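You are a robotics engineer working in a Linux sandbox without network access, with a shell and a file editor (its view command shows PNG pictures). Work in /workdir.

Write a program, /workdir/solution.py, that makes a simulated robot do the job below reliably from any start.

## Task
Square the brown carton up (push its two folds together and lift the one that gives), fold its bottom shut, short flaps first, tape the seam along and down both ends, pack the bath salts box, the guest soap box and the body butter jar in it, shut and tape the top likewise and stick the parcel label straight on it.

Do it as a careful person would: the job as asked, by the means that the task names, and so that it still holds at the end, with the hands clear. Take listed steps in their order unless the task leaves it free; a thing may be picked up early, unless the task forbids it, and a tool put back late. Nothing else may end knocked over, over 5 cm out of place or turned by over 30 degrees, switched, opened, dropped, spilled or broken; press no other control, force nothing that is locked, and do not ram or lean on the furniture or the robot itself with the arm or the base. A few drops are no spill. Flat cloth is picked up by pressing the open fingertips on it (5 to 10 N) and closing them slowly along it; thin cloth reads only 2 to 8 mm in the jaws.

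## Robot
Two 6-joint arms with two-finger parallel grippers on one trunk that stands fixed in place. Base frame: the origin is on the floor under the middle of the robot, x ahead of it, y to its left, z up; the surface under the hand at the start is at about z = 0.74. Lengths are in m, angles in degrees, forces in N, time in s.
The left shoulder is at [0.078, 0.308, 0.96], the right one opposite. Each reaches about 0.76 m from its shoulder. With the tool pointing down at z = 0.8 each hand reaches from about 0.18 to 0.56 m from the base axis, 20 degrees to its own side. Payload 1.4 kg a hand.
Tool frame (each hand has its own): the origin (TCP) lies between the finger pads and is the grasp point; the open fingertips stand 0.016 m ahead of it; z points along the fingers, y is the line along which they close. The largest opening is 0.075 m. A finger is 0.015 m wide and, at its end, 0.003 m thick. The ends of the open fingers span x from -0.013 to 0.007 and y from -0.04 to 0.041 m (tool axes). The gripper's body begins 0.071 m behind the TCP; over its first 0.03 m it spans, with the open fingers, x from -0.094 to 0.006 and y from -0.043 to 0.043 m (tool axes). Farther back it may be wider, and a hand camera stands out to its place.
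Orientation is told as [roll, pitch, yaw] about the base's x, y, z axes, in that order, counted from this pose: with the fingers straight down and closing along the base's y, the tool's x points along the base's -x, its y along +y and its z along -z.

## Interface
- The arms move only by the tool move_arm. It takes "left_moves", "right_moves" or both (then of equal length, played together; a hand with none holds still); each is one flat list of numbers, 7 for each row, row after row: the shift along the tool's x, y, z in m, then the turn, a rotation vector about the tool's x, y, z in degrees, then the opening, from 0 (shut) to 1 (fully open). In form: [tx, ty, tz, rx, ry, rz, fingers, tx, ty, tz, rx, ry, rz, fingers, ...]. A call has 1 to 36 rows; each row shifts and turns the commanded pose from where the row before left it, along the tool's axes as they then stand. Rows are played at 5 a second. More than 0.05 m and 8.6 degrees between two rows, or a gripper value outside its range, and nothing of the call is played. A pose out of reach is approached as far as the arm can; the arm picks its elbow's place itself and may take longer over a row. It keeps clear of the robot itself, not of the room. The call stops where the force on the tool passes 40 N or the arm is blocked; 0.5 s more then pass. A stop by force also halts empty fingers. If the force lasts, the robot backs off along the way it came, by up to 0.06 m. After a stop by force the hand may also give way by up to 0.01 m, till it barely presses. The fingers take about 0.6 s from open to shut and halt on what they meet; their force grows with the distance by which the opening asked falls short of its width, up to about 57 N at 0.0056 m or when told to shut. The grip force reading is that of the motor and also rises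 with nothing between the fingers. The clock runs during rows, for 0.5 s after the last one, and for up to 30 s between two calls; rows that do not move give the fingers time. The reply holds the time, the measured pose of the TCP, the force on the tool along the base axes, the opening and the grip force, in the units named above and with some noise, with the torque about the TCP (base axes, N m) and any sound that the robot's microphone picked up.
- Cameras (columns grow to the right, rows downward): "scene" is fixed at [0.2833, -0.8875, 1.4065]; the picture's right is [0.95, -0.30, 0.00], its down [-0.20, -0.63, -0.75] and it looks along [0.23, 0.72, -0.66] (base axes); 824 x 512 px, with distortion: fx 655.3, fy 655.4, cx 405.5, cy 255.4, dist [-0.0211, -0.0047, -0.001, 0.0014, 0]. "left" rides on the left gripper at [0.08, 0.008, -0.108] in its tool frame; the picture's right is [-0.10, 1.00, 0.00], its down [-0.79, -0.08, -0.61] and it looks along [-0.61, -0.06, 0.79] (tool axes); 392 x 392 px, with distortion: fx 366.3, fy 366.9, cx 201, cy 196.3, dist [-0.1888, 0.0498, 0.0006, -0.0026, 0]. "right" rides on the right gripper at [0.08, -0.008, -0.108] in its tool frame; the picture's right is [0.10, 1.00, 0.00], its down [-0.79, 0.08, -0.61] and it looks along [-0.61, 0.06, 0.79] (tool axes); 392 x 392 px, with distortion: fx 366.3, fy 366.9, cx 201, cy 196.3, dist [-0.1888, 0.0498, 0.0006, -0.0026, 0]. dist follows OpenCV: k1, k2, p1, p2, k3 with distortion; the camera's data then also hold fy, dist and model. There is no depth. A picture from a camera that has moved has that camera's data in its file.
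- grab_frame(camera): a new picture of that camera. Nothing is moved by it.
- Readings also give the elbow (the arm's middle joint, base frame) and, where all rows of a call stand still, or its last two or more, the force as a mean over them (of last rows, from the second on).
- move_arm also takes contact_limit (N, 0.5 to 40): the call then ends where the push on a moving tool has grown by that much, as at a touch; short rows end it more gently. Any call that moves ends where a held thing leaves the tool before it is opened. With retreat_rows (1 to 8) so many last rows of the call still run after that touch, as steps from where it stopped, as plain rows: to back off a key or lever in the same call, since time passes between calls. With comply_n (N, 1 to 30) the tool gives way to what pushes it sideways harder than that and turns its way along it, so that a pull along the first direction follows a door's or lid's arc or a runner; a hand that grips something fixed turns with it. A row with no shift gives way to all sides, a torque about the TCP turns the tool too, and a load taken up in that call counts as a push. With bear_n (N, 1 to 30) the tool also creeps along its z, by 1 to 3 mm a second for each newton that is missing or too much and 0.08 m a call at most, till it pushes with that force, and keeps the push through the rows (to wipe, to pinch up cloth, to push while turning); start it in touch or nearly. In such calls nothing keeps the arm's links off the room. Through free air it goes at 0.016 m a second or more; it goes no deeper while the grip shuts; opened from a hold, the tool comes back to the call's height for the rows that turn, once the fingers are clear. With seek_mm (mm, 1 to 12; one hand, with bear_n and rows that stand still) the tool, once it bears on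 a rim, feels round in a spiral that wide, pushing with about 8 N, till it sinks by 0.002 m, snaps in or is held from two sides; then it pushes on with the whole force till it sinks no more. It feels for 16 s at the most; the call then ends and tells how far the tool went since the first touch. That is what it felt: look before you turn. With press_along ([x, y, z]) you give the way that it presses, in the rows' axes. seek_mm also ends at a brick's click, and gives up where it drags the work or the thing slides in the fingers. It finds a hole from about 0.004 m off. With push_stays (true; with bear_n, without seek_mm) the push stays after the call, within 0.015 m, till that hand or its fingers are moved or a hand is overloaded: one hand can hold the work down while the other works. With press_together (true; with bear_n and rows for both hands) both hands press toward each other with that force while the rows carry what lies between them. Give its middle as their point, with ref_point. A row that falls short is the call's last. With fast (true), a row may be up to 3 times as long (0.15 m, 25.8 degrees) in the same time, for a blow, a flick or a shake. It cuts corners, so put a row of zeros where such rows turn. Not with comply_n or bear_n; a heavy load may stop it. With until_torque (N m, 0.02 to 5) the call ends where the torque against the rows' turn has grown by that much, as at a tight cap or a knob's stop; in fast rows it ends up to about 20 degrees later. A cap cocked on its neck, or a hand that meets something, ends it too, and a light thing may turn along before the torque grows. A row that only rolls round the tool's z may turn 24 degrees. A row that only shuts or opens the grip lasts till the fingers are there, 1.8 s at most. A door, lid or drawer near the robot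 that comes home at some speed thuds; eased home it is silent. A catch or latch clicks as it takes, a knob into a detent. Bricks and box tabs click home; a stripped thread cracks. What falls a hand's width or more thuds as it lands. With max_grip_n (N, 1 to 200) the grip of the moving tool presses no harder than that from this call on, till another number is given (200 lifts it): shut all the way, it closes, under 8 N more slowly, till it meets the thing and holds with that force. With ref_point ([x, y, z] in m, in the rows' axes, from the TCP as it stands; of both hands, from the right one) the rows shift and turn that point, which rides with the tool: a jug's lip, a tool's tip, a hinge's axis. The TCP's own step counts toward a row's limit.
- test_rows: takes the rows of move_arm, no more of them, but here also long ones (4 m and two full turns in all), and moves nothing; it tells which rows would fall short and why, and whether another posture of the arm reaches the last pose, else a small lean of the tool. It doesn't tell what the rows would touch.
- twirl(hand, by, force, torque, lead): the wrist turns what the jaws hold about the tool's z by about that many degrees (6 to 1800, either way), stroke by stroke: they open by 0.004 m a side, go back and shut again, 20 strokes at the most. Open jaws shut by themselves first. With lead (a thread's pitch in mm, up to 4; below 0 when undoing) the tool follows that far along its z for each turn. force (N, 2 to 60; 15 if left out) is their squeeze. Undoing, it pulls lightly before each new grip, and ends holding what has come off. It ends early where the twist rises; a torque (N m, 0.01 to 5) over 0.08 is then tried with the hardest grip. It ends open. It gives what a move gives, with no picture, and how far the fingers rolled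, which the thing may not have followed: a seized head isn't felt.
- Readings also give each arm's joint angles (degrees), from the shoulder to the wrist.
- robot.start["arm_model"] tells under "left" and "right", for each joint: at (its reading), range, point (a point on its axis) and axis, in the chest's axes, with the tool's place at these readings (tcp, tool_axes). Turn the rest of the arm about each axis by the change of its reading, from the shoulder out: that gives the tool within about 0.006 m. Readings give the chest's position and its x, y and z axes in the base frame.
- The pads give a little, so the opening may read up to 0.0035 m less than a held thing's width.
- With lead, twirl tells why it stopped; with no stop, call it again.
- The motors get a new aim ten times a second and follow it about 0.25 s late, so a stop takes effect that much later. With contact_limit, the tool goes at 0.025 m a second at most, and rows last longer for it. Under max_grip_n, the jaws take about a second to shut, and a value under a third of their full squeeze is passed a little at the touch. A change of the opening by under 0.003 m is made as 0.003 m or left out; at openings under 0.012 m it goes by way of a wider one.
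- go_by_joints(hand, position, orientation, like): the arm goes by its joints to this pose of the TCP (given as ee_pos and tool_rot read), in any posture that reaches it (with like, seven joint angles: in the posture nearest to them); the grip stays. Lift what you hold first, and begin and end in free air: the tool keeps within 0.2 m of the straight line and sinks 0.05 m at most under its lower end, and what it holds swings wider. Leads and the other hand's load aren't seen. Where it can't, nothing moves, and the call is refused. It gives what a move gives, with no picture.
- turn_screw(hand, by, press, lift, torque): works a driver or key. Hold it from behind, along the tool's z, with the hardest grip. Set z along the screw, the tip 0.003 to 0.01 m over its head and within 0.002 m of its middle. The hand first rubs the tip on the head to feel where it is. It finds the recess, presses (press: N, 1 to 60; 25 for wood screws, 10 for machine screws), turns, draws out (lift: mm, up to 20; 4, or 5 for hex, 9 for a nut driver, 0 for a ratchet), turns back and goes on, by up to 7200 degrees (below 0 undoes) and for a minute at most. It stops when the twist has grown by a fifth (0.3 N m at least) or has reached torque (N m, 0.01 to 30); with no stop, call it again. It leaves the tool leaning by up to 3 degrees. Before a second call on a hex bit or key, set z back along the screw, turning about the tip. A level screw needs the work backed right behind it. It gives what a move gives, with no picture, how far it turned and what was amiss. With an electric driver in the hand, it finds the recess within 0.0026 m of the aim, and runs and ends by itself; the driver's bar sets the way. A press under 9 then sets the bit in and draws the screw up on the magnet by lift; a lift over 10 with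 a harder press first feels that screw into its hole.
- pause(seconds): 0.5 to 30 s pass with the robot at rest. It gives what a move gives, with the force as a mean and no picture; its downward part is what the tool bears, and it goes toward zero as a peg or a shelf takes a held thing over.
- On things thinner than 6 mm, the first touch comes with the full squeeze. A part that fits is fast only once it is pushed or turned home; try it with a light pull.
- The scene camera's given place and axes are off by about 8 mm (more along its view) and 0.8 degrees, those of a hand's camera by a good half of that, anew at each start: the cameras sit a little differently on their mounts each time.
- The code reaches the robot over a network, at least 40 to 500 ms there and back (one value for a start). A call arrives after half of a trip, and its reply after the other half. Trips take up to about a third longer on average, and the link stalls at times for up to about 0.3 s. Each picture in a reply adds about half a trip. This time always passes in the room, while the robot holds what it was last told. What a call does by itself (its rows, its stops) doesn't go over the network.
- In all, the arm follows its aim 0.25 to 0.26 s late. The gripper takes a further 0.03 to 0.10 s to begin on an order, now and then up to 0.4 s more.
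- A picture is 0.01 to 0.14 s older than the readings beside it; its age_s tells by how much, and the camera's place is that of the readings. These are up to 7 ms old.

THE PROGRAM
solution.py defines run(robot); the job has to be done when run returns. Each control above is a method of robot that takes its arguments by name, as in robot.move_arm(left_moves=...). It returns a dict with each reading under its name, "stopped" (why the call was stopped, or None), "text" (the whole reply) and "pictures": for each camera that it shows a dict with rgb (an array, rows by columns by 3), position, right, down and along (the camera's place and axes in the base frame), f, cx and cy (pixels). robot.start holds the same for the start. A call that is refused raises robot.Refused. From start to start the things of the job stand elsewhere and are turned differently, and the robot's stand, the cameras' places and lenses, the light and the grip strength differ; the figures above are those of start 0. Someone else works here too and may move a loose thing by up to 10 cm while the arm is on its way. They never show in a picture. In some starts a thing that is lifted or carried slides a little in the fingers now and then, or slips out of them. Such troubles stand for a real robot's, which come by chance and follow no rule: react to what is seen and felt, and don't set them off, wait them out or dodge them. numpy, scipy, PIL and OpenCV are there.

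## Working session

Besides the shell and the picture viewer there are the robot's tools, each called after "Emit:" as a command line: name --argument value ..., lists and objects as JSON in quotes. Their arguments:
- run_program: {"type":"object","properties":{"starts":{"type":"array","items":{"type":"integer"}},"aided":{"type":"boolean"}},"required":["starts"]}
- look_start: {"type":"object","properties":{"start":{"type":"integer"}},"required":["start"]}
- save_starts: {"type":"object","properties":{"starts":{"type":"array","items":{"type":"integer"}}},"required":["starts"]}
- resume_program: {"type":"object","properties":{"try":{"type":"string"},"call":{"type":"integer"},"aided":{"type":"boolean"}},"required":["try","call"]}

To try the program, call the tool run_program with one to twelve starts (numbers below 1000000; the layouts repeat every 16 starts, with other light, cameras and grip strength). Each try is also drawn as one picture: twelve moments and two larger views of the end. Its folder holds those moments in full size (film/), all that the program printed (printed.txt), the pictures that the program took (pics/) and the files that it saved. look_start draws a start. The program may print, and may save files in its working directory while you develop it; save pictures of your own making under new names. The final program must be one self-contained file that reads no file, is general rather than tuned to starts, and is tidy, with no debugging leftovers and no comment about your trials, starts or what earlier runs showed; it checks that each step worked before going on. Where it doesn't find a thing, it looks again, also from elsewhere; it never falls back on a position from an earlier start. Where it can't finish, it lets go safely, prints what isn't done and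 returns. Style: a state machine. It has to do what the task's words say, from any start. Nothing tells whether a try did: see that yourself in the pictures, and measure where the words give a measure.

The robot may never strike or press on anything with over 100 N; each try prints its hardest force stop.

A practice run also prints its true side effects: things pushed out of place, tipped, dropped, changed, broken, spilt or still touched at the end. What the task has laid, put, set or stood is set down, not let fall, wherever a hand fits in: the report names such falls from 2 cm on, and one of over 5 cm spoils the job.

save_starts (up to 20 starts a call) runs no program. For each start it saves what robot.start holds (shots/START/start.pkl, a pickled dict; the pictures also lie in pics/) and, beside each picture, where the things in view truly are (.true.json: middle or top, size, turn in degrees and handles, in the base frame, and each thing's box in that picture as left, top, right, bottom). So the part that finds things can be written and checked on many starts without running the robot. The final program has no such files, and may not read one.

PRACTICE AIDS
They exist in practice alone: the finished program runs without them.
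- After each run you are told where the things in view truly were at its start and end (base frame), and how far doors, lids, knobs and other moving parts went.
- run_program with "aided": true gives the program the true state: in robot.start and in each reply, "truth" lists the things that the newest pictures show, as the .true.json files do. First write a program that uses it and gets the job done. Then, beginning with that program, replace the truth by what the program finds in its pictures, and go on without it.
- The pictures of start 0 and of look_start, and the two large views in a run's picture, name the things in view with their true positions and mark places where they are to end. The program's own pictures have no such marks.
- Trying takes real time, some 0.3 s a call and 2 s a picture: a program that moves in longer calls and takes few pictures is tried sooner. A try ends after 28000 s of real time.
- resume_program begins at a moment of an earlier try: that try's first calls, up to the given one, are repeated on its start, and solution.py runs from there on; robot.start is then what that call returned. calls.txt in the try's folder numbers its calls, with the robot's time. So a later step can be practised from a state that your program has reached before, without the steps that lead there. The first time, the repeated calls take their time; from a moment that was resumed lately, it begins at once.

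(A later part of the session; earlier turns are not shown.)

```bash
cd /workdir && cat p/e_things.py p/g_survey.py p/k_pack.py
```

```text
# ---------------------------------------------------------------- what the things look like

TRAY_FLOOR, LABEL_HEIGHT = TABLE + 0.004, TABLE + 0.075
ITEMS, ITEM_COLOURS = ('salts', 'soap', 'jar'), {'salts': 'teal', 'soap': 'purple', 'jar': 'pink'}
SIZES = {'salts': (0.12, 0.052, 0.038), 'soap': (0.078, 0.05, 0.03), 'jar': (0.05, 0.05, 0.04)}
LABEL = (0.114, 0.076)
LONG, SHORT, DEEP, FLAP, CARD = 0.24, 0.17, 0.101, 0.086, 0.004
FLAT_SKEW, TAPE = 2.2, 0.048
SEAM = np.array([(-0.125, 0, -0.035), (-0.125, 0, 0.003), (0.125, 0, 0.003), (0.125, 0, -0.035)])
END_TAPE = np.array([(0.125, 0, -depth) for depth in np.linspace(0.01, 0.035, 6)])
HUB, ROLLER, ROLLER_RADIUS = np.array([0.1244, 0.027, 0]), np.array([0.2303, -0.034, 0]), 0.0125


def chain(points):
    return list(zip(points, points[1:]))


def outline(length, width, z):
    return chain([(length * i / 2, width * j / 2, z) for i, j in ((1, 1), (-1, 1), (-1, -1), (1, -1), (1, 1))])


def circle(radius, z, count=16):
    return np.array([radius * heading(360 * i / count) + z * UP for i in range(count + 1)])


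def dots(xs, ys, z):
    return np.array([(x, y, z) for x in xs for y in ys])


def printed_box(name):
    size, colour = SIZES[name], ITEM_COLOURS[name]
    length, width, height = size
    top, xs, stripes = TRAY_FLOOR + height, length * np.linspace(-0.42, 0.42, 7), width * np.array([-0.43, 0.43])
    posts = [(a, (*a[:2], TRAY_FLOOR)) for a, _ in outline(length, width, top)]
    return Shape(outline(length, 0.7 * width, top) + posts, [Box([0, 0, top - height / 2], 0, np.divide(size, 2))],
                 [('print', dots(xs, width * np.array([-0.27, 0.27]), top)), (colour, dots(xs, stripes, top))],
                 [(colour, dots(np.outer((-1, 1), length / 2 + np.array([0.008, 0.016, 0.024])).ravel(), stripes, top))])


def jar_shape():
    radius, top = SIZES['jar'][0] / 2, TRAY_FLOOR + SIZES['jar'][2]
    return Shape(chain(circle(radius, top)), [Box([0, 0, top - 0.02], yaw, [0.018, 0.018, 0.02]) for yaw in (0, 45)],
                 [('white', circle(0.02, top, 10)), ('pink', circle(radius, top - 0.024, 10))])


def label_shape():
    """The label on its feeder; it overhangs toward -x."""
    return Shape(outline(*LABEL, LABEL_HEIGHT), [Box([0.026, 0, TABLE + 0.036], 0, [0.059, 0.06, 0.036])],
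                 [('white', dots(np.linspace(-0.05, 0.05, 6), (-0.033, 0, 0.033), LABEL_HEIGHT)),
                  ('dark', dots(np.linspace(-0.02, 0.07, 5), (-0.048, 0.048), LABEL_HEIGHT))])


def tray_shape():
    places = np.linspace(-0.09, 0.09, 7)
    return Shape(outline(0.2, 0.21, TABLE + 0.011), [Box([0, 0, TABLE], 0, [0.1, 0.105, 0.004])],
                 [('green', dots(places, places, TRAY_FLOOR))])


def fingers_shape():
    """The open fingers' outline as the hand's camera sees it, in tool axes."""
    line = FINGER + [0, 0.0375, 0]
    return Shape(chain(line) + chain(line * [1, -1, 1]))


def gun_shape(whole):
    """The tape gun from the middle of its handle: its open side, or the whole with the steel plate on the other."""
    along, top = np.linspace(-0.055, 0.055, 20), 0.0267

    def side(z):
        return Shape(chain(HUB + circle(0.0378, z, 24)) + chain(HUB + circle(0.0542, z, 24)) + chain(ROLLER + circle(ROLLER_RADIUS, z, 12)),
                     spots=[('blue', HUB + circle(0.028, z, 10))])

    shape = side(top) + Shape(outline(0.129, 0.017, 0.018) + outline(0.129, 0.017, -0.018),
                              [Box([0, 0, 0], 0, [0.0645, 0.0085, 0.018]), Box(ROLLER, 0, [0.012, 0.012, top]),
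                               *(Box(HUB, yaw, [0.05, 0.021, top]) for yaw in (0, 45, 90, 135))],
                              [('blue', dots(along, [0], 0.018)), ('dark', ROLLER + circle(0.005, top, 4))])
    if not whole:
        return shape
    plate = np.array([(45, -13), (45, 41), (151, 41), (231, -26), (226, -38), (160, -26), (45, -13)]) / 1000
    return shape + side(-top) + Shape(
        chain(np.insert(plate, 2, -0.029, 1)),
        [Box([0.098, 0.009, -0.028], 0, [0.053, 0.032, 0.001]), Box([0.178, -0.007, -0.028], -32, [0.055, 0.015, 0.001])],
        [('blue', dots(along, [0], -0.018)), ('blue', dots(along[::2], (-0.0085, 0.0085), 0)), ('orange', HUB + circle(0.0542, 0)),
         ('orange', HUB + circle(0.046, -top)), ('print', dots(np.linspace(0.06, 0.16, 6), (-0.005, 0.02), -0.029))])


def item_body(name):
    """An item from its middle and from all sides."""
    colour, half = ITEM_COLOURS[name], np.divide(SIZES[name], 2)
    if name == 'jar':
        shell = np.concatenate([circle(0.025, z, 12) for z in (-0.014, -0.004)] + [circle(radius, -0.02, 6) for radius in (0.008, 0.018)])
        return Shape(chain(circle(0.025, 0.02)) + chain(circle(0.025, -0.02)), [Box([0, 0, 0], yaw, [0.018, 0.018, 0.02]) for yaw in (0, 45)],
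                     [(colour, shell), ('white', circle(0.02, 0.02, 10))], [(colour, np.concatenate([circle(0.032, z, 8) for z in (-0.026, 0.012)]))])
    lattice = np.array(list(itertools.product((-1, -0.6, 0, 0.6, 1), repeat=3)))
    rim = (np.abs(lattice) == 1).sum(1)
    faces, lid = lattice[rim == 1], lattice[rim == 1, 2] == 1
    upper, lower = (outline(*2 * half[:2], z) for z in (half[2], -half[2]))
    return Shape(upper + lower + [(a[0], b[0]) for a, b in zip(upper, lower)], [Box([0, 0, 0], 0, half)],
                 [(colour, faces[~lid] * half), ('print', faces[lid] * half * [1, 0.9, 1])], [(colour, lattice[rim > 1] * (half + 0.006))])


def resting_height(name, axes):
    """How far above its support a thing's own origin is when it is turned like this."""
    return -(BODIES[name].edges @ axes[2]).min()


def resting(name, stance):
    axes = STANCES[name][stance]
    return BODIES[name].moved((TABLE + resting_height(name, axes)) * UP, axes)


def leaflet_shape(lean=27):
    """The leaflet's board, from the middle of its foot; it leans toward +x."""
    board = Shape(outline(0.297, 0.42, 0), [Box([0, 0, -0.06], 0, [0.148, 0.21, 0.06])],
                  [('paper', dots((-0.14, 0.14), np.linspace(-0.2, 0.2, 11), 0)),
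                   ('paper', dots(np.linspace(-0.1, 0.1, 5), (-0.203, 0.203), 0))])
    R = rot([0, lean - 90, 0])
    return board.moved(TABLE * UP + 0.1485 * R[:, 0], R)


class Carton:
    """The carton's pose and folds. Its own axes: u along the long walls, v across them, w through the tube.

    Walls and their upper flaps are numbered 0 (at -v), 1 (at +u), 2 (at +v) and 3 (at -u); `lower` is the angle of the
    other four flaps. A lying carton rests on wall 0 and is placed by that wall's middle.
    """

    def __init__(self, x, y, yaw, skew=90.0, flaps=(0, 0, 0, 0), lower=0, lying=False):
        self.yaw, self.skew, self.flaps, self.lower, self.lying = yaw, skew, np.array(flaps, float), lower, lying
        self.shut = min(flaps) > 89
        self.u, self.v = heading(yaw), UP if lying else heading(yaw + 90)
        self.axes = np.column_stack([self.u, self.v, cross(self.u, self.v)])
        self.place = np.array([x, y, TABLE])
        self.slant = cosd(skew) * self.u + sind(skew) * self.v
        self.middle = self.place + (CARD * UP + SHORT / 2 * self.slant if lying
                                    else (DEEP / 2 + (CARD / 2 if lower else FLAP)) * UP)
        self.rim = self.middle + DEEP / 2 * self.axes[:, 2]

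    def ways(self):
        """The angles of upper and lower flaps that it may have, whichever end is up."""
        return {(tuple(self.flaps), self.lower), ((self.lower,) * 4, 90 * self.shut)} if self.shut != bool(self.lower) \
            else [(self.flaps, self.lower)]

    def surrounds(self, place):
        return Box(self.place, self.yaw, [LONG / 2, SHORT / 2, 1]).distance(np.array([*place[:2], TABLE])) < 0

    def wall(self, i):
        """A wall's middle, its axes (along, outward, through the tube), its length and its depth."""
        along, side = (self.u, self.slant, -self.u, -self.slant)[i], (-self.slant, self.u, self.slant, -self.u)[i]
        out = cross(along, self.axes[:, 2])
        return (self.middle + side * (SHORT, LONG)[i % 2] / 2 + out * CARD / 2, np.column_stack([along, out, self.axes[:, 2]]),
                (LONG, SHORT)[i % 2], DEEP - 2 * CARD * (i % 2))

    def on_flap(self, i, angle, radius, along=0.0):
        """A point on the outer face of upper flap i, were it folded by this angle."""
        middle, axes, _, depth = self.wall(i)
        return middle + axes @ ([along, 0, depth / 2] + rot([angle, 0, 0]) @ [0, CARD / 2, radius])

    def panels(self):
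        boxes = []
        for i in range(4):
            middle, axes, length, depth = self.wall(i)
            boxes.append(Box(middle, axes, [length / 2, CARD / 2, depth / 2]))
            for end, angle in ((1, self.flaps[i]), (-1, self.lower)):
                bent = axes * [1, 1, end] @ rot([angle, 0, 0])
                boxes.append(Box(middle + end * depth / 2 * axes[:, 2] + FLAP / 2 * bent[:, 2], bent,
                                 [length / 2 - 0.003, CARD / 2, FLAP / 2]))
        return boxes

    def bulk(self):
        """One box round it all."""
        corners = (self.shape().edges.reshape(-1, 3) - self.middle) @ self.axes
        low, high = corners.min(0), corners.max(0)
        return Box(self.middle + self.axes @ (low + high) / 2, self.axes, (high - low) / 2)

    def shape(self, flap=None):
        """The whole carton, or only the free edge of one upper flap. Only tape keeps the flaps shut, so then that shows."""
        boxes = self.panels()
        edges = [box.centre + (PANEL_EDGES[:6 if i % 3 else 8] * box.half) @ box.axes.T for i, box in enumerate(boxes)]
        if flap is not None:
            return Shape(edges[3 * flap + 1][2:4], boxes)
        if self.shut:
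            edges[1::3] = [chain(self.rim + (SEAM + [0, side, 0]) @ self.axes.T) for side in (-TAPE / 2, TAPE / 2)] * 2
        return Shape(np.concatenate(edges), boxes)


PANEL_EDGES = np.array([[(a[0], face, a[1]), (b[0], face, b[1])] for a, b in chain([(1, -1), (1, 1), (-1, 1), (-1, -1), (1, -1)])
                        for face in (-1, 1)])
SHAPES = {'salts': printed_box('salts'), 'soap': printed_box('soap'), 'jar': jar_shape(), 'label': label_shape(), 'tray': tray_shape(),
          'gun': gun_shape(False).moved((TABLE + 0.029) * UP, np.eye(3)), 'leaflet': leaflet_shape(),
          'flat': Carton(0, 0, 0, skew=FLAT_SKEW, lying=True).shape()}
BODIES = {'gun': gun_shape(True), **{name: item_body(name) for name in ITEMS}}
STANCES = {  # how a thing can lie: as it should, upside down, or on an edge
    'gun': [rot([0, -pitch, 0]) @ rot([roll, 0, 0]) for roll, pitch in ((0, 0), (180, 4), (-90, 21.4), (90, 6.9))],
    **dict.fromkeys(ITEMS, [np.eye(3), rot([180, 0, 0]), rot([90, 0, 0])])}


# ---------------------------------------------------------------- the table and what stands on it

UNSEEN = [Box([0.55, 0, 0.76], 0, [0.35, 0.9, 0.08]), Box([0.85, -0.3, 0.85], 0, [0.24, 0.6, 0.17])]


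class NotFound(Trouble):
    """No picture shows the thing."""


def on_table(place, height=0.0):
    return np.array([place[0], place[1], TABLE + height])


def plain(share, colours):
    """Whether a fit is good enough to be trusted."""
    return share + 0.5 * min(colours, 0.6) > 0.85


class Bench:
    """Where things stand: (x, y, yaw) by name, and the carton."""

    def __init__(self, hands, eyes):
        self.hands, self.eyes = hands, eyes
        self.places, self.homes, self.carton, self.grip, self.views = {}, {}, None, None, []
        self.stances, self.fallen, self.alarm = collections.Counter(), set(), np.zeros(2)

    def boxes(self, *without):
        """What the arms have to keep clear of."""
        boxes = [Box(self.eyes.scene[0], 0, [0.06] * 3)]
        if not self.homes:
            return boxes + UNSEEN
        for name, place in self.places.items():
            if name not in without:
                boxes += (resting(name, self.stances[name]) if self.stances[name] else SHAPES[name]).placed(*place).solids
        boxes.append(Box(on_table(self.homes['leaflet']) + [0.3, -0.5, 0], 0, [0.27, 0.3, 0.13]))
        return boxes + ([] if 'carton' in without else [self.carton.bulk()])

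    def work_place(self, room):
        """Where the carton's middle is `room` from the tray, as near to the arms as the table and the leaflet allow."""
        tray, leaflet = self.homes['tray'], self.homes['leaflet']
        y = SHAPES['tray'].placed(*tray).edges[..., 1].min() - room
        foot = leaflet[0] - (y - leaflet[1]) * math.tan(math.radians(leaflet[2]))
        return np.array([min(max(0.45, tray[0] - 0.025), foot - 0.18), y])

    def seek(self, name, arm, centre, reach, views, step=0.012):
        """Find a thing in one of the pictures, or else in new ones from elsewhere."""
        for fresh in range(4):
            for view in views:
                place, *quality = find(name, [view], centre, reach, step)
                if plain(*quality):
                    return place
            target = on_table(centre) + fresh * 0.04 * heading(120 * fresh)
            views = self.eyes.views_round(arm, [target] * (1 + bool(fresh)), self.boxes(), distances=(0.42, 0.55), lowest=55)
        raise NotFound('the ' + name + ' was not found')

    def survey(self):
        """Find all things, and calibrate the arms and the cameras on them."""
        eyes, left, right, places = self.eyes, self.hands.left, self.hands.right, {}
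        for arm in (left, right):
            self.hands.park(arm, self.boxes())
        views = eyes.glance()
        places['flat'] = self.seek('flat', right, np.array([0.45, -0.15]), 0.3, views[:1])
        across = heading(places['flat'][2])
        middle = on_table(places['flat']) + 0.085 * across
        places['tray'] = self.seek('tray', left, middle - 0.35 * across, 0.2, views[:1])
        targets = [on_table(places['tray'], 0.03) + [0.05, 0, 0], middle]
        views += eyes.views_round(right, [targets[0]] * 4 + [targets[1]] * 6, self.boxes())
        places['gun'] = self.seek('gun', right, middle + 0.31 * across - [0.05, 0, 0], 0.22, [])
        hub = on_table(places['gun'], 0.03) + 0.09 * heading(places['gun'][2])
        views += eyes.views_round(right, [hub] * 3, self.boxes(), distances=(0.3, 0.42), lowest=55)
        views += eyes.views_round(left, [targets[0]] * 6 + [targets[1]] * 4, self.boxes())
        for arm in (left, right):
            eyes.fit_mount(arm, [view for view in views if view.arm is arm])
        eyes.calibrate(views, places, rough=True)
        aside = {'tray': places.pop('tray')}
        for name, centre, reach in (*((item, aside['tray'], 0.14) for item in ITEMS),
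                                    ('label', aside['tray'] + [0.17, 0, 0], 0.18)):
            places[name], *quality = find(name, showing(views, centre)[:6], centre, reach)
            if not plain(*quality):
                places[name] = self.seek(name, left, centre, reach + 0.08, [], 0.008)
        if eyes.calibrate(views, places) < 0.6:
            raise Trouble('the pictures do not agree with each other')
        aside['tray'] = find('tray', showing(views, aside['tray'])[:6], aside['tray'], 0.02)[0]
        behind = middle + [0.27, 0, 0]
        aside['leaflet'] = find('leaflet', views[:1] + showing(views[1:], behind, 0.3)[:5], behind, 0.2, 0.012)[0]
        self.carton = Carton(*places.pop('flat'), skew=FLAT_SKEW, lying=True)
        self.places = {**places, **aside}
        self.homes = dict(self.places)

    def size(self, name):
        return np.abs(STANCES[name][self.stances[name]]) @ SIZES[name]

    def see(self, name):
        """Look where a thing is now. If it has fallen or is not about where it was, look farther round and for any stance."""
        old, left, right, screens = self.places.get(name, self.homes[name]), self.hands.left, self.hands.right, self.carton.panels()
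        to_middle, misses = 0.08 * (name == 'gun'), 0
        for attempt in range(8):
            target = on_table(old, 0.03) + to_middle * heading(old[2]) + 0.11 * heading(90 * misses) * (misses > 2)
            inside = self.carton.surrounds(target)
            views = self.eyes.look(target, self.boxes(), (right,) if inside or name == 'gun' else (left, right),
                                   spread=(0.06, 0.06, 0.02), distances=(0.33, 0.5), lowest=76 if inside else 55)
            if name in STANCES and (name in self.fallen or self.stances[name] or misses > 1):
                place, stance, *quality = find_fallen(name, views, target, 0.16 + to_middle, screens)
            else:
                stance, (place, *quality) = 0, find(name, views, old, 0.11 + 0.03 * misses, screens=screens)
            log('SEE', name, stance, I((place - old) * [1000, 1000, 1]), np.round(quality, 2), true_miss(self, name, place))
            misses = 0 if plain(*quality) and quality[1] > 0.25 else misses + 1
            if not misses:
                old, self.places[name], self.stances[name] = place, place, stance
                if norm(on_table(place, 0.03) + to_middle * heading(place[2]) - target) < 0.05 + 0.02 * attempt:
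                    self.fallen.discard(name)
                    return place
        raise NotFound('the ' + name + ' was not found')

    def is_news(self, place):
        """A thing that seems again to have been moved to the same place has deceived the eye."""
        last, self.alarm = self.alarm, place[:2]
        return norm(place[:2] - last) > 0.008

    def confirm(self, name, arm):
        """With the hand about to touch a thing: has it been moved meanwhile?"""
        old = self.places[name]
        if self.stances[name]:
            return
        place, share, colours = find(name, self.eyes.glance(arm), old, 0.11, screens=self.carton.panels())
        log('CONFIRM', name, I((place - old) * [1000, 1000, 1]), np.round([share, colours], 2), true_miss(self, name, place))
        turned = name != 'jar' and abs(wrap(place[2] - old[2], 180)) > 12
        if share > 0.8 and colours > 0.5 and (turned or norm((place - old)[:2]) > 0.012) and self.is_news(place):
            self.places[name] = place
            raise Trouble('the ' + name + ' has been moved')

    def see_carton(self):
        """Look at the carton. If it is not about as expected, try the other ways in which it can stand or lie."""
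        for _ in range(3):
            likely = self.carton
            self.views = views = self.eyes.look(likely.middle + 0.05 * UP, self.boxes(), (self.hands.right, self.hands.left),
                                                distances=(0.38, 0.56))
            carton, support, share = find_carton(views, likely, 0.11, range(-24, 25, 6))
            if share < 0.6 or support < 120:
                log('DOUBT', cstr(carton), round(support), round(share, 2))
                fits = [find_carton(views, Carton(*likely.place[:2], -90, 90, flaps, lower, lying), 0.2, turns, skews)
                        for flaps, lower in likely.ways()
                        for lying, turns, skews in ((True, range(-45, 46, 9), (FLAT_SKEW, 15, 30, 45, 65, 88)),
                                                    (False, range(-60, 120, 9), [90] if lower else (60, 75, 90)))]
                carton, support, share = max([(carton, support, share), *fits], key=lambda fit: fit[1])
            log('CARTON', cstr(carton), round(support), round(share, 2), true_miss(self, 'carton', carton))
            self.carton = carton
            if share >= 0.55 and support >= 120:
                return carton
            self.carton = likely
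        raise NotFound('the carton was not found')

    def see_right_end(self):
        end = self.carton.rim + LONG / 2 * self.carton.u - 0.02 * UP
        return self.eyes.views_round(self.hands.right, [end] * 2, self.boxes(), distances=(0.25, 0.42), lowest=20, facing=self.carton.u)

    def confirm_carton(self, *arms):
        """Settle the hands next to the carton: has it been moved meanwhile?"""
        self.hands.settle(*arms)
        views, old = self.eyes.glance(*arms), self.carton
        carton, support, share = find_carton(views, old, 0.11, range(-18, 19, 6))
        before = sum(view.support(old.shape()) for view in views)
        log('CONFIRM', cstr(carton), round(support), round(before), round(share, 2), true_miss(self, 'carton', carton))
        if share > 0.6 and support > before + 100 and norm(carton.place - old.place) > 0.02 and self.is_news(carton.place):
            self.carton = carton
            raise Trouble('the carton has been moved')


# ---------------------------------------------------------------- packing

SLOTS = {'salts': (0.0, 0.036), 'soap': (-0.044, -0.034), 'jar': (0.044, -0.034)}
SLANTS = np.arange(-35, 36, 5)
ITEM_GRIPS = np.array([aim([sind(slant), 0, -cosd(slant)], x=[1, 0, 0]) for slant in SLANTS])


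def grip_height(size):
    return size[2] / 2 + 0.008


def item_balls(size):
    """Balls that fill an item, in its own axes from the grip point; the first is its middle."""
    (length, width, height), radius = size, min(size) / 2
    return np.array([(x * (length / 2 - radius), y * (width / 2 - radius), radius - height / 2 - 0.008, radius)
                     for x, y in ((0, 0), (1, 1), (1, -1), (-1, 1), (-1, -1))])


def over_item(size, places, lift=0.0):
    """For each of the item's places: the hand's place, and its axes for each grip."""
    points = np.array([on_table(place, TRAY_FLOOR - TABLE + grip_height(size) + lift) for place in places])
    return points[:, None], np.array([rot(place[2] * UP) for place in places])[:, None] @ ITEM_GRIPS


def opening_for(size):
    return min(1.0, (size[1] + 0.025) / 0.075)


def reach_margins(bench, arm, name, places):
    size = bench.size(name)
    hand, boxes = hand_balls(opening_for(size)) + [0, 0, 0, -0.004], bench.boxes(name)
    return np.minimum(*(arm.margin(*over_item(size, places, lift), hand, boxes) for lift in (0, 0.06))).clip(max=0.016)


def ways_to_take(bench, arm, name):
    """For each grip: the margin that the arm has at best, and the yaw for it. The fingers turn a box that is a little askew."""
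    turns = np.arange(0, 360, 6)
    askew = np.abs(wrap(turns, 180)) * (name != 'jar' or bench.stances[name] == 2)
    places = bench.places[name] + turns[askew < 15, None] * UP
    margins = reach_margins(bench, arm, name, places) - 0.0003 * askew[askew < 15, None]
    rolls = inverse(arm.side, on_table(places[0]), np.array([rot(yaw * UP) @ ITEM_GRIPS[0] for yaw in places[:, 2]]))[:, 5]
    return margins.max(0), places[(margins - 1e-6 * np.abs(rolls)[:, None]).argmax(0), 2]


def surroundings(carton):
    """All that lies outside the open carton's walls and flaps."""
    return [Box(middle + 0.048 * axes[:, 1] + FLAP / 2 * UP, axes, [0.2, 0.05, (depth + FLAP) / 2])
            for middle, axes, _, depth in map(carton.wall, range(4))]


def packing_poses(bench, name):
    """For each grip: the room that the hand has at best in the carton, and that pose."""
    carton, (along, across) = bench.carton, SLOTS[name]
    leans, sides = np.repeat(np.arange(-6, 19, 3), 2), np.tile([0, 180], 9)
    axes = np.array([rot(lean * carton.u) @ rot((carton.yaw + side) * UP) for lean, side in zip(leans, sides)])[:, None] @ ITEM_GRIPS
    points = carton.place + along * carton.u + across * carton.v + np.outer(2 * CARD + grip_height(bench.size(name)) + 0.0004 * abs(leans), UP)
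    rooms = bench.hands.right.margin(points[:, None], axes, hand_balls(0.3, tips=False), surroundings(carton)).clip(max=0.014)
    rooms -= 0.0004 * abs(leans - 150 * across)[:, None]
    return rooms.max(0), [(points[best], axes[best, i]) for i, best in enumerate(rooms.argmax(0))]


def take_item(bench, arm, name, yaw, grip):
    hands, size = bench.hands, bench.size(name)
    points, axes = over_item(size, [(*bench.places[name][:2], yaw)])
    pose = (points[0, 0], axes[0, grip], opening_for(size))
    hands.travel(arm, [raised(pose, 0.06), raised(pose, 0.04)], bench.boxes())
    hands.settle(arm)
    bench.confirm(name, arm)
    hands.go(arm, pose, step=0.012)
    hands.go(arm, (None, None, 0.0), max_grip_n=20)
    log('width', arm.width)
    if abs(arm.width - size[1] + 0.002) > 0.006:
        bench.fallen.add(name)
        raise Trouble('the ' + name + ' is not between the fingers')
    balls = item_balls(size)
    arm.load, arm.weight = np.column_stack([balls[:, :3] @ ITEM_GRIPS[grip], balls[:, 3]]), 1.5
    arm.holds = (name, bench.places.pop(name), arm.goal)
    hands.go(arm, raised(arm.goal, 0.06), step=0.015)


def set_down(bench, arm, name, way):
    """Lower the item along the way, let go, and come back."""
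    hands, opening = bench.hands, (bench.size(name)[1] + 0.01) / 0.075
    hands.travel(arm, way[:1], bench.boxes())
    hands.go(arm, way[1:-1], step=0.02)
    hands.settle(arm)
    hands.go(arm, raised(way[-1], -0.004), step=0.008)
    arm.load, arm.weight, arm.holds = arm.load[:0], 0.0, None
    hands.go(arm, [(*way[-1][:2], opening)] * 3 + [(p, R, opening) for p, R, _ in way[-2::-1]], step=0.02, max_grip_n=200)


def hand_over(bench, name, grips, least):
    """The left hand sets the item on or beside the tray, if the right one can take it there by one of the grips, with this margin."""
    left, right, tray, size = bench.hands.left, bench.hands.right, bench.places['tray'], bench.size(name)
    spots = np.array([(tray[0] + x, tray[1] + y, yaw) for x in np.arange(-0.07, 0.03, 0.015) for y in np.arange(-0.22, 0.08, 0.015)
                      for yaw in range(0, 360, 15)])
    corners = np.array([on_table(spot, 0.02) + item_balls(size)[:, :3] @ rot(spot[2] * UP).T for spot in spots])
    beside, radius = Box(on_table(tray), tray[2], [0.1, 0.105, 1]).distance(corners), min(size) / 2 + 0.008
    flat = (beside.max(1) < -radius) | (beside.min(1) > radius + 0.01) & (corners[..., 0].min(1) > tray[0] - 0.11 + radius)
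    spots = spots[flat & (np.min([box.distance(corners).min(1) for box in bench.boxes(name, 'tray')], 0) > radius + 0.012)]
    if not len(spots):
        return False
    takes, yaws = ways_to_take(bench, left, name)
    retakes = np.max([reach_margins(bench, right, name, spots + turn * UP)[:, grips] for turn in (0, 180)], (0, 2))[:, None]
    scores = np.minimum(np.minimum(takes, reach_margins(bench, left, name, spots)), retakes) + 0.1 * retakes
    scores -= 8e-5 * abs(SLANTS) + 1e-5 * abs(wrap(spots[:, 2:] - yaws)) + 0.003 * spots[:, 1:2]
    spot, grip = np.unravel_index(scores.argmax(), scores.shape)
    log('relay', name, I(spots[spot] * [1000, 1000, 1]), SLANTS[grip], round(scores.max() * 1000))
    if scores.max() < least:
        return False
    take_item(bench, left, name, yaws[grip], grip)
    points, axes = over_item(size, [spots[spot]])
    set_down(bench, left, name, [(points[0, 0] + height * UP, axes[0, grip], 0.0) for height in (0.06, 0.015, 0)])
    bench.places[name] = spots[spot]
    return True


def pack(bench, name):
    """Set the item in the carton, or first within the right hand's reach; False if neither can be done."""
    right, carton = bench.hands.right, bench.carton
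    (rooms, poses), (takes, yaws) = packing_poses(bench, name), ways_to_take(bench, right, name)
    grips = rooms > rooms.max() - 0.004
    scores = np.where(grips, takes + 0.5 * (rooms - rooms.max()), -1)
    log('rooms', name, I(rooms * 1000), I(rotvec(poses[scores.argmax()][1] @ ITEM_GRIPS[scores.argmax()].T)), 'direct', round(scores.max() * 1000))
    if scores.max() < 0.005 and hand_over(bench, name, grips, max(0, scores.max() + 0.004)):
        return True
    if scores.max() < 0:
        return False
    grip = scores.argmax()
    take_item(bench, right, name, yaws[grip], grip)
    p, R = poses[grip]
    inward = -carton.v * ((p - carton.place) @ carton.v)
    steps = ((0.21, 0.8), (0.17, 0.7), (0.13, 0.6), (0.09, 0.4), (0.055, 0))
    way = right.fit([p + height * UP + share * inward for height, share in steps], R, np.zeros(3), 0.5, surroundings(carton), gap=0.008)
    set_down(bench, right, name, [(p, R, 0.0) for p, R, _ in way] + [(p + 0.015 * UP, R, 0.0), (p, R, 0.0)])
    bench.places[name] = np.array([*p[:2], carton.yaw])
    return True
```

```bash
cd /workdir && cat p/c_motion.py p/dev.py
```

```text
# ---------------------------------------------------------------- moving

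PARKED = np.array([-15.0, 8, 85, 75, 90, 0])


class Trouble(Exception):
    """A step did not go as it should."""


class NoWay(Trouble):
    """An arm finds no way through free air."""


class Stopped(Trouble):
    """The robot ended a move by itself."""


class Slipped(Stopped):
    """What the fingers held has become thinner or is gone."""


def axes_from_reading(angles):
    return Rotation.from_euler('xyz', angles, degrees=True).as_matrix() @ DOWN


def raised(pose, height):
    return (pose[0] + height * UP, *pose[1:])


class Arm:
    def __init__(self, side, reply):
        self.side, self.name = side, 'left' if side == LEFT else 'right'
        self.load, self.weight, self.idle, self.holds, self.astray = np.zeros((0, 4)), 0.0, True, None, False
        self.errors, self.trim = np.zeros(ARM_ERRORS), np.zeros(6)
        self.read(reply)
        self.command, self.opening = self.reading, min(self.width / 0.075, 1.0)
        self.restart()

    def read(self, reply):
        self.reading = np.array(reply[self.name + '_ee_pos']), axes_from_reading(reply[self.name + '_tool_rot'])
        self.force, self.torque = (np.array(reply[self.name + key]) for key in ('_wrist_force', '_torque'))
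        self.width, self.posture = reply[self.name + '_gripper_width'], list(reply[self.name + '_joint angles'])
        self.joints = inverse(self.side, *self.reading)
        self.p, self.R = calibrated(self.side, self.joints, self.errors)

    def restart(self):
        """Plan on from where the hand is."""
        self.goal, self.trim = (self.p, self.R, self.opening), np.zeros(6)

    def correct(self, errors):
        self.errors = errors
        self.p, self.R = calibrated(self.side, self.joints, errors)
        self.goal = (*calibrated(self.side, inverse(self.side, *self.command) - self.trim, errors), self.opening)

    def joints_for(self, p, R):
        """The joint readings at which the tool truly has this pose."""
        R = R @ rot(-0.4 * self.errors[-3:])
        joints = inverse(self.side, p - R @ (0.005 * self.errors[-6:-3]), R)
        return joints - self.errors[:-6] @ bending(self.side, joints)

    def command_for(self, p, R):
        joints = self.joints_for(p, R) + self.trim
        if self.weight:
            joints = joints + give(self.side, joints, self.weight * UP, self.load[0, :3])
        places, axes, _ = forward(self.side, joints.clip(JOINT_LOW, JOINT_HIGH))
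        return places[0], axes[0]

    def shape(self, opening=None):
        return np.vstack([hand_balls(self.opening if opening is None else opening), self.load])

    def balls(self, pose=None):
        p, R, opening = pose or (self.p, self.R, self.opening)
        return arm_balls(self.side, inverse(self.side, p, R), self.shape(opening))

    def tip(self, offset=TIP):
        return self.p + self.R @ offset

    def lacks(self, p, R, hand, boxes, other=None, gap=0.012):
        """By how much each joint and each part of the arm comes too near to its limit; 2 counts as a degree or 4 mm."""
        joints = inverse(self.side, p, R)
        room = clearance(self.side, joints, hand, boxes, other)
        return np.concatenate([2 * np.maximum(4 - slack(joints - 2 * self.errors[:6]), 0).ravel(),
                               500 * np.maximum(gap - room, 0).ravel()])

    def margin(self, p, R, hand, boxes, other=None):
        """For many poses: the room round the arm, or less where a joint is near its limit."""
        p, R = np.broadcast_arrays(p[..., None], R)
        joints = inverse(self.side, p[..., 0].reshape(-1, 3), R.reshape(-1, 3, 3))
        room = 0.004 * (slack(joints - 2 * self.errors[:6]).min(1) - 1.5)
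        fine = room > 0
        if fine.any():
            room[fine] = np.minimum(room[fine], clearance(self.side, joints[fine], hand, boxes, other).min(1))
        return np.where(fine, room, room - 0.05).reshape(R.shape[:-2])

    def can(self, p, R, opening, boxes):
        return self.margin(p, R, np.vstack([hand_balls(opening, tips=False), self.load]), boxes) > 0.01

    def backed(self, *shifts, boxes=(), opening=None):
        """Poses with the fingertips shifted from where they are, the hand leaning as far as its reach needs."""
        return self.fit([self.tip() + shift for shift in shifts], self.R, TIP, self.opening if opening is None else opening, boxes)

    def pressing(self, pose, force, at=TIP):
        """What to ask of the soft joints for the hand to have this pose while its point `at` pushes with this force."""
        joints = inverse(self.side, *pose[:2])
        places, axes, _ = forward(self.side, joints + give(self.side, joints, force, at))
        return places[0], axes[0], pose[2]

    def fit(self, points, wishes, offset=TIP, opening=0.0, boxes=(), weight=1.0, other=None, gap=0.012):
        """Poses, in reach and clear, that have the hand's point `offset` at the points and are nearest to the wished axes."""
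        hand, poses, turn = np.vstack([hand_balls(opening, tips=False), self.load]), [], np.zeros(3)
        for point, wish in zip(points, np.broadcast_to(wishes, (len(points), 3, 3))):
            def cost(x):
                R = wish @ rot(x)
                return np.concatenate([0.1 * x * weight, self.lacks(point - R @ offset, R, hand, boxes, other, gap)])

            turn = least_squares(cost, turn, x_scale=10, max_nfev=40, ftol=1e-3).x
            poses.append((point - wish @ rot(turn) @ offset, wish @ rot(turn), opening))
        return poses


class Hands:
    def __init__(self, robot):
        self.robot = robot
        self.left, self.right = Arm(LEFT, robot.start), Arm(RIGHT, robot.start)
        self.heard = ''

    def other(self, arm):
        return self.right if arm is self.left else self.left

    def take(self, reply):
        for arm in (self.left, self.right):
            if arm.name + '_ee_pos' in reply:
                arm.read(reply)
        self.heard += ' '.join(line for line in reply['text'].split('\n') if 'heard' in line)
        return reply

    def wait(self, seconds):
        self.take(self.robot.pause(seconds=seconds))

    def move(self, left=None, right=None, step=0.04, turn=7.5, **options):
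        """Straight lines through way points (place, axes, opening); None keeps a part, and both hands keep pace."""
        ways = {arm: way if isinstance(way, list) else [way]
                for arm, way in ((self.left, left), (self.right, right)) if way is not None}
        poses = {arm: [arm.goal] for arm in ways}
        for points in zip(*ways.values()):
            legs = []
            for arm, point in zip(ways, points):
                last = poses[arm][-1]
                p, R, opening = (old if new is None else new for old, new in zip(last, (*point, None, None)))
                legs.append((last, p - last[0], rotvec(last[1].T @ R), opening))
            count = max(1, *(math.ceil(max(norm(shift) / step, norm(spin) / turn)) for _, shift, spin, _ in legs))
            for arm, (last, shift, spin, opening) in zip(ways, legs):
                poses[arm] += [(last[0] + shift * i / count, last[1] @ rot(spin * i / count), opening)
                               for i in range(1, count + 1)]
        for first in range(1, len(poses[arm]), 30):
            self.play({arm: poses[arm][first:first + 30] for arm in ways}, options)

    def play(self, poses, options, lenience=2):
        """One call of move_arm. It goes on after a row that fell just a little short."""
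        moves, commands = {}, {arm: [] for arm in poses}
        for arm, rows in poses.items():
            moves[arm.name + '_moves'] = flat = []
            arm.idle = False
            for p, R, opening in rows:
                (p0, R0), (p1, R1) = arm.command, arm.command_for(p, R)
                shift, spin = R0.T @ (p1 - p0), rotvec(R0.T @ R1)
                shift, spin = shift / max(1, norm(shift) / 0.0495), spin / max(1, norm(spin) / 8.5)
                flat += [float(x) for x in (*shift, *spin, opening)]
                arm.command, arm.goal, arm.opening = (p0 + R0 @ shift, R0 @ rot(spin)), (p, R, opening), opening
                commands[arm].append(arm.command)
        reply = self.take(self.robot.move_arm(**moves, **options))
        if not reply['stopped'] and 'out of reach' not in reply['text']:
            return
        short = re.search(r'row (\d+):.*short by ([\d.]+) m and ([\d.]+) degrees', reply['text'])
        if short and lenience and not reply['stopped'] and float(short[2]) <= 0.015 and float(short[3]) <= 5:
            row = int(short[1])
            for arm in poses:
                arm.command = commands[arm][row - 1]
                self.align(arm)
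            if row < len(rows):
                self.play({arm: poses[arm][row:] for arm in poses}, options, lenience - 1)
            return
        for arm in (self.left, self.right) if reply['stopped'] else poses:
            arm.command, arm.astray = arm.reading, True
            arm.restart()
            if not reply['stopped']:
                self.align(arm)
        raise (Slipped if 'left the tool' in reply['text'] else Stopped)(reply['stopped'] or 'a pose was out of reach')

    def align(self, arm):
        """Give the command anew, as the robot changes it when a move ends early."""
        angles, arm.astray = Rotation.from_matrix(arm.command[1] @ DOWN).as_euler('xyz', degrees=True), True
        with contextlib.suppress(self.robot.Refused):
            self.take(self.robot.go_by_joints(hand=arm.name, position=arm.command[0].tolist(), orientation=angles.tolist(), like=arm.posture))
            arm.astray = False

    def go(self, arm, way, **options):
        self.move(**{arm.name: way}, **options)

    def route(self, arm, pose, boxes):
        """Way points to the pose through free air."""
        if arm.astray:
            self.align(arm)
        p, R, opening = pose
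        joints = inverse(arm.side, *arm.goal[:2])
        knots, hit = plan_route(arm.side, joints, inverse(arm.side, p, R), arm.shape(max(opening, arm.opening)), boxes,
                                self.other(arm).balls())
        if hit > 0.008:
            raise NoWay('no clear way for the ' + arm.name + ' arm')
        places, axes, _ = forward(arm.side, np.vstack([np.linspace(a, b, 40) for a, b in zip([joints, *knots], knots)]))
        way, last = [], 0
        for i in range(1, len(places) - 1):
            if norm(places[i + 1] - places[last]) > 0.04 or (axes[i + 1] * axes[last]).sum() < 1 + 2 * cosd(7.5):
                way.append((places[i], axes[i], opening))
                last = i
        return way + [pose]

    def travel(self, arm, way, boxes):
        """Through free air to the first pose of the way, and straight on to the others; an idle arm makes room."""
        other, arm.trim = self.other(arm), np.zeros(6)
        if other.idle:
            self.park(other, boxes)
        self.go(arm, self.route(arm, way[0], boxes) + way[1:])

    def park(self, arm, boxes):
        places, axes, _ = forward(arm.side, PARKED)
        if norm(places[0] - arm.p) > 0.04:
            arm.trim = np.zeros(6)
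            self.go(arm, self.route(arm, (places[0], axes[0], arm.opening), boxes))
        arm.idle = True

    def still_holds(self, arm):
        """Shut the fingers again, as a stop halts them."""
        arm.restart()
        with contextlib.suppress(Trouble):
            self.go(arm, [(None, None, 0.0)] * 5)
        return arm.width > 0.01

    def draw_back(self, arm, height):
        """Let go and get clear after a step that failed."""
        arm.restart()
        arm.load, arm.weight = arm.load[:0], 0.0
        opening = min(arm.width / 0.075 + 0.2 * (arm.width > 0.001), 1.0)
        back = 0.02 * UP - 0.04 * arm.R[:, 2]
        with contextlib.suppress(Trouble):
            self.go(arm, [(None, None, opening)] * 3, max_grip_n=200)
        with contextlib.suppress(Trouble):
            self.go(arm, arm.backed(back, back + np.clip(height - arm.p[2], 0.05, 0.17) * UP), step=0.02)
        arm.idle = True

    def settle(self, *arms):
        """Make up for what the soft joints stay behind their command."""
        self.wait(0.5)
        for arm in arms:
            arm.trim = arm.trim + np.clip(arm.joints_for(*arm.goal[:2]) - arm.joints, -4, 4)
        self.move(**{arm.name: [arm.goal] * 2 for arm in arms})


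import pickle, builtins, time
np.set_printoptions(precision=4, suppress=True, linewidth=200)
def I(a): return '('+','.join(str(int(round(x))) for x in a)+')'
def log(*a):
    with open('log.txt','a') as f: builtins.print(*a,file=f)
class Spy:
    """dev wrapper: counts and records the calls"""
    def __init__(s,robot):
        s.robot=robot; s.auto=False; s.Refused=robot.Refused; s.start=robot.start; s.n=0; s.truth={}; s.hands=None; s.drift=None; s.state=None; s.t=0; s.note(s.start,'start',{})
    def note(s,r,name,kw):
        for t in r.get('truth') or []: s.truth[t['name']]=dict(t,n=s.n)
        s.t=r.get('time',s.t)
        d={k:v for k,v in r.items() if k not in('pictures','arm_model')}
        d['pictures']={c:{k:v for k,v in p.items() if k!='rgb'} for c,p in (r.get('pictures') or {}).items()}
        if s.hands: d['cmd']={a.name:(a.command,a.goal) for a in (s.hands.left,s.hands.right)}
        pickle.dump(dict(d,n=s.n,call=name,kw=kw),open('obs.pkl','ab'))
        return r
    def __getattr__(s,name):
        def call(**kw):
            s.n+=1; r=s.note(getattr(s.robot,name)(**kw),name,kw)
            if name=='move_arm' and s.hands:
                extra=[l for l in r['text'].split('\n') if not l.startswith(('time','left_','right_','chest','left joints','right joints','stops so far'))]
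                out=[]
                for a in (s.hands.left,s.hands.right):
                    if a.name+'_moves' in kw:
                        p=np.array(r[a.name+'_ee_pos']); a.read(r); out.append(f"{a.name[0].upper()}{I(a.tip()*1000)}e{I((a.p-a.goal[0])*1000)}f{I(a.force)}w{a.width*1000:.0f}")
                if s.auto: s.grab_frame(camera='scene')
                log(f'#{s.n}',*out,cstr(true_carton(s))+tilt_of(s) if s.drift is not None and 'brown carton back wall' in s.truth else '',' | '.join(extra).replace('the force on the tool passed its limit','F').replace('(the readings are from after the stop); the commanded pose is now the measured one','')[:200])
            return r
        return call
    def mark(s,name,state):
        pickle.dump(dict(n=s.n,t=s.t,name=name,truth=s.truth,state=state),open(f'mark_{name}.pkl','wb'))
    def carton(s):
        T=s.truth; c=T.get('brown carton')
        if not c: return
        out=[f"{''.join(w[0] for w in n.split()[2:])}={t['now']:.0f}" for n,t in T.items() if n.startswith('brown carton ') and 'now' in t and abs(t['now'])>2.5]
        k=T.get('brown carton back wall',c)
        log('   carton',I((np.array(c['centre'])+k['centre'])*500),c.get('yaw'),c.get('tilt'),' '.join(sorted(out)))
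TN={'salts':'bath salts box','soap':'guest soap box','jar':'body butter jar','label':'parcel label','tray':'toiletries tray','flat':'brown carton','gun':'blue tape gun','leaflet':'carton leaflet'}
def true_place(n,T):
    t=T[TN[n]]; return np.array([*(t['handles'][0]+.0055*heading(t['yaw']) if n=='gun' else t['centre'])[:2],t['yaw']+90*(n in('label','leaflet'))])
def errs(places,T): return ' '.join(f"{n}{I([*(1000*(p-true_place(n,T))[:2]),0 if n=='jar' else wrap(p[2]-true_place(n,T)[2],180)])}" if TN[n] in T and n!='leaflet' else f'{n}@{I(p*[1000,1000,1])}' for n,p in places.items())
def freeze(job):
    h,e,b=job.hands,job.eyes,job.bench; keep=lambda o:{k:v for k,v in vars(o).items() if k!='last_step' and isinstance(v,(int,float,str,bool,dict,list,tuple,set,np.ndarray,type(None))) and k not in('views','arms')}
    return dict(arms={a.name:vars(a) for a in (h.left,h.right)},mounts={a.name:m for a,m in e.mounts.items()},scene=e.scene,errors=e.errors,given=e.given,
                bench=keep(b),carton=b.carton and vars(b.carton),job=keep(job),drift=getattr(h.robot,'drift',None) if isinstance(getattr(h.robot,'drift',None),np.ndarray) else None)
def thaw(job,s):
    h,e,b=job.hands,job.eyes,job.bench
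    for a in (h.left,h.right): vars(a).update(s['arms'][a.name]); e.mounts[a]=s['mounts'][a.name]
    e.scene,e.errors,e.given=s['scene'],s['errors'],s['given']; vars(b).update(s['bench']); vars(job).update(s['job']); h.robot.drift=s['drift']
    [setattr(a,'astray',True) for a in (h.left,h.right)]; b.carton=Carton(0,0,0); vars(b.carton).update(s['carton']); b.carton.shut=b.carton.flaps.min()>89
def frame_drift(job):
    b,T=job.bench,job.hands.robot.truth; c=b.carton; P=dict(b.places,flat=np.array([*c.place[:2],c.yaw])); N=[n for n in P if n not in('leaflet','tray','gun') and TN[n] in T]+['flat']*2
    A=np.array([complex(*true_place(n,T)[:2]) for n in N]); B=np.array([complex(*P[n][:2]) for n in N]); r=((B-B.mean())*np.conj(A-A.mean())).sum(); r/=abs(r)
    t=B.mean()-r*A.mean(); return np.array([t.real,t.imag,np.degrees(np.angle(r))])
def ours(spy,p): return rot(spy.drift[2]*UP)@np.array(p,float)+[*spy.drift[:2],0]
def true_carton(spy):
    T=spy.truth; c=T['brown carton']; f=ours(spy,c['centre']); yaw=wrap(c['yaw']+spy.drift[2]+90,180)-90; u=heading(yaw); v=heading(yaw+90)
    W={n:t for n,t in T.items() if n.startswith('brown carton ') and 'now' in t}; walls=[t for n,t in W.items() if n.endswith('wall')]; w=max(walls,key=lambda t:t['n'])
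    skew=180-w['now'] if 'back' in w['name'] else w['now']; k=ours(spy,T['brown carton back wall']['centre']); d=k-f
    flaps=[t for n,t in W.items() if n.endswith('flap')]
    if abs(d[2])>.7*norm(d-u*(d@u)) and f[2]<.76 or f[2]>.89 or skew<25:
        low=f if f[2]<k[2] else k; C=Carton(*low[:2],yaw,skew,lying=True)
    else:
        d=d*np.sign(d@v); m=(f+k)/2; C=Carton(*m[:2],yaw,math.degrees(math.atan2((d@v)*.17/.174,d@u)),lower=90*(f[2]<.83))
    lower=[]
    for t in flaps:
        p=ours(spy,t['pivot'])
        if (p-C.middle)@C.axes[:,2]>0: C.flaps[np.argmin([norm(p-C.wall(i)[0]) for i in range(4)])]=t['now']
        else: lower.append(t['now'])
    if C.lying and lower and np.mean(lower)>45: C.lower=90
    return C
def tilt_of(s):
    T=s.truth; d=np.array(T['brown carton back wall']['centre'])-T['brown carton']['centre']; v=heading(T['brown carton']['yaw']+90); v*=np.sign(v[0]); m=(np.array(T['brown carton back wall']['centre'])+T['brown carton']['centre'])/2
    return f" t{math.degrees(math.atan2(d@v,d[2])):.0f} z{m[2]*1000:.0f}"
def cstr(C): return f"{'lie' if C.lying else 'up' if C.lower else 'legs'}{I([*C.place[:2]*1000,C.yaw,C.skew])}{I(C.flaps)}"
def true_roller(b):
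    spy=b.hands.robot
    if not hasattr(spy,'truth'): return ''
    t=spy.truth['blue tape gun']; c=ours(spy,t['centre']); d=unit(c-ours(spy,t['handles'][0])); n=b.hands.right.R@b.grip[1].T@UP; n=unit(n-d*(d@n))
    X=rot(-10.25*n)@d; C=true_carton(spy); ax=np.column_stack([b.carton.u,b.carton.v,UP])
    return 'true'+I((c+0.1418*X-0.051*np.cross(n,X)-C.rim)@ax*1000)+f" lean {math.degrees(math.atan2(-X@ax[:,0],-X[2])):.0f} pitch {math.degrees(math.asin(X@ax[:,1])):.0f} age {spy.n-t['n']}"
def true_miss(b,n,p):
    spy=b.hands.robot
    if getattr(spy,'drift',None) is None: return ''
    if n=='carton':
        C=true_carton(spy); return 'miss'+I([*(p.place-C.place)[:2]*1000,wrap(p.yaw-C.yaw,180),p.skew-C.skew])+I(p.flaps-C.flaps)*(not C.lying)+('' if (p.lying,p.lower)==(C.lying,C.lower) else ' TRULY '+cstr(C))
    t=true_place(n,spy.truth); t=np.array([*ours(spy,[*t[:2],0])[:2],t[2]+spy.drift[2]]); return 'miss'+I([*(p-t)[:2]*1000,0 if n=='jar' else wrap(p[2]-t[2],180)])+f" tilt{spy.truth[TN[n]].get('tilt',0):.0f}"
def true_label(b):
    spy=b.hands.robot
    if getattr(spy,'drift',None) is None: return ''
    spy.grab_frame(camera='scene'); t=spy.truth['parcel label']; C=true_carton(spy)
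    return 'label'+I((ours(spy,t['centre'])-C.rim)@C.axes*1000)+f" yaw{wrap(t['yaw']+spy.drift[2]-C.yaw+90,180):.1f} tilt{t['tilt']}"+I((np.array(t['foot_top_z'])-C.rim[2])*1000)
def in_carton(b):
    spy=b.hands.robot; C=true_carton(spy); log('IN',*[n+I((ours(spy,spy.truth[TN[n]]['centre'])-C.place)@C.axes*1000)+f"t{spy.truth[TN[n]].get('tilt',0)}" for n in ITEMS if TN[n] in spy.truth])
def run(robot):
    global print
    import traceback
    print=lambda *a:(log('PRINT',*a),builtins.print(*[str(x)[:90] for x in a]))
    spy=Spy(robot); first='survey'
    if MARK: spy.start=dict(spy.pause(seconds=0.5),pictures={c:dict(position=[0,0,0],right=[1,0,0],down=[0,1,0],along=[0,0,1]) for c in('scene','left','right')})
    job=Job(spy); spy.hands=job.hands; spy.drift=None; count=[0]
    if MARK:
        M=min(pickle.loads(bytes.fromhex(MARK)),key=lambda m:.01*abs(m['t']-spy.t)+100*sum(norm(m['state']['arms'][a]['reading'][0]-spy.start[a+'_ee_pos']) for a in('left','right')))
        spy.truth.update({n:t for n,t in M['truth'].items() if n not in spy.truth}); thaw(job,M['state']); spy.n+=M['n']; first=FIRST or M['name'].split('-')[-1]
    def wrap_state(name):
        f=getattr(job,name)
        def state():
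            if name!='survey' and job.bench.carton: spy.mark(f'{spy.n:04d}-{name}',freeze(job))
            log('==',name,spy.n,f't={spy.t:.0f}'); spy.auto=name in AUTO; count[0]+=name=='recover'
            if name in STOP or count[0]>TROUBLES: log('HALT'); spy.grab_frame(camera='scene'); return None
            try: nxt=f()
            except Trouble: spy.grab_frame(camera='scene'); raise
            if name=='survey' and spy.truth: spy.drift=frame_drift(job); log('RES',errs(job.bench.places,spy.truth),spy.drift)
            if name=='judge' and job.bench.carton.lower and len(job.to_pack)<3 and not job.bench.carton.flaps.max()>30 and spy.drift is not None: in_carton(job.bench)
            if name=='finish': log('END',true_label(job.bench))
            return nxt
        state.__name__=name; setattr(job,name,state)
    for name in STATES: wrap_state(name)
    try: job.run(getattr(job,first))
    except Exception as e: log('CRASH',traceback.format_exc()); builtins.print('CRASH',repr(e)[:100])
STATES='survey judge square stand shift spread short_flaps far_flap near_flap tape spin turn_over pack return_gun label press_label finish recover give_up'.split()
FIRST=None; AUTO=(); STOP=(); TROUBLES=4
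```

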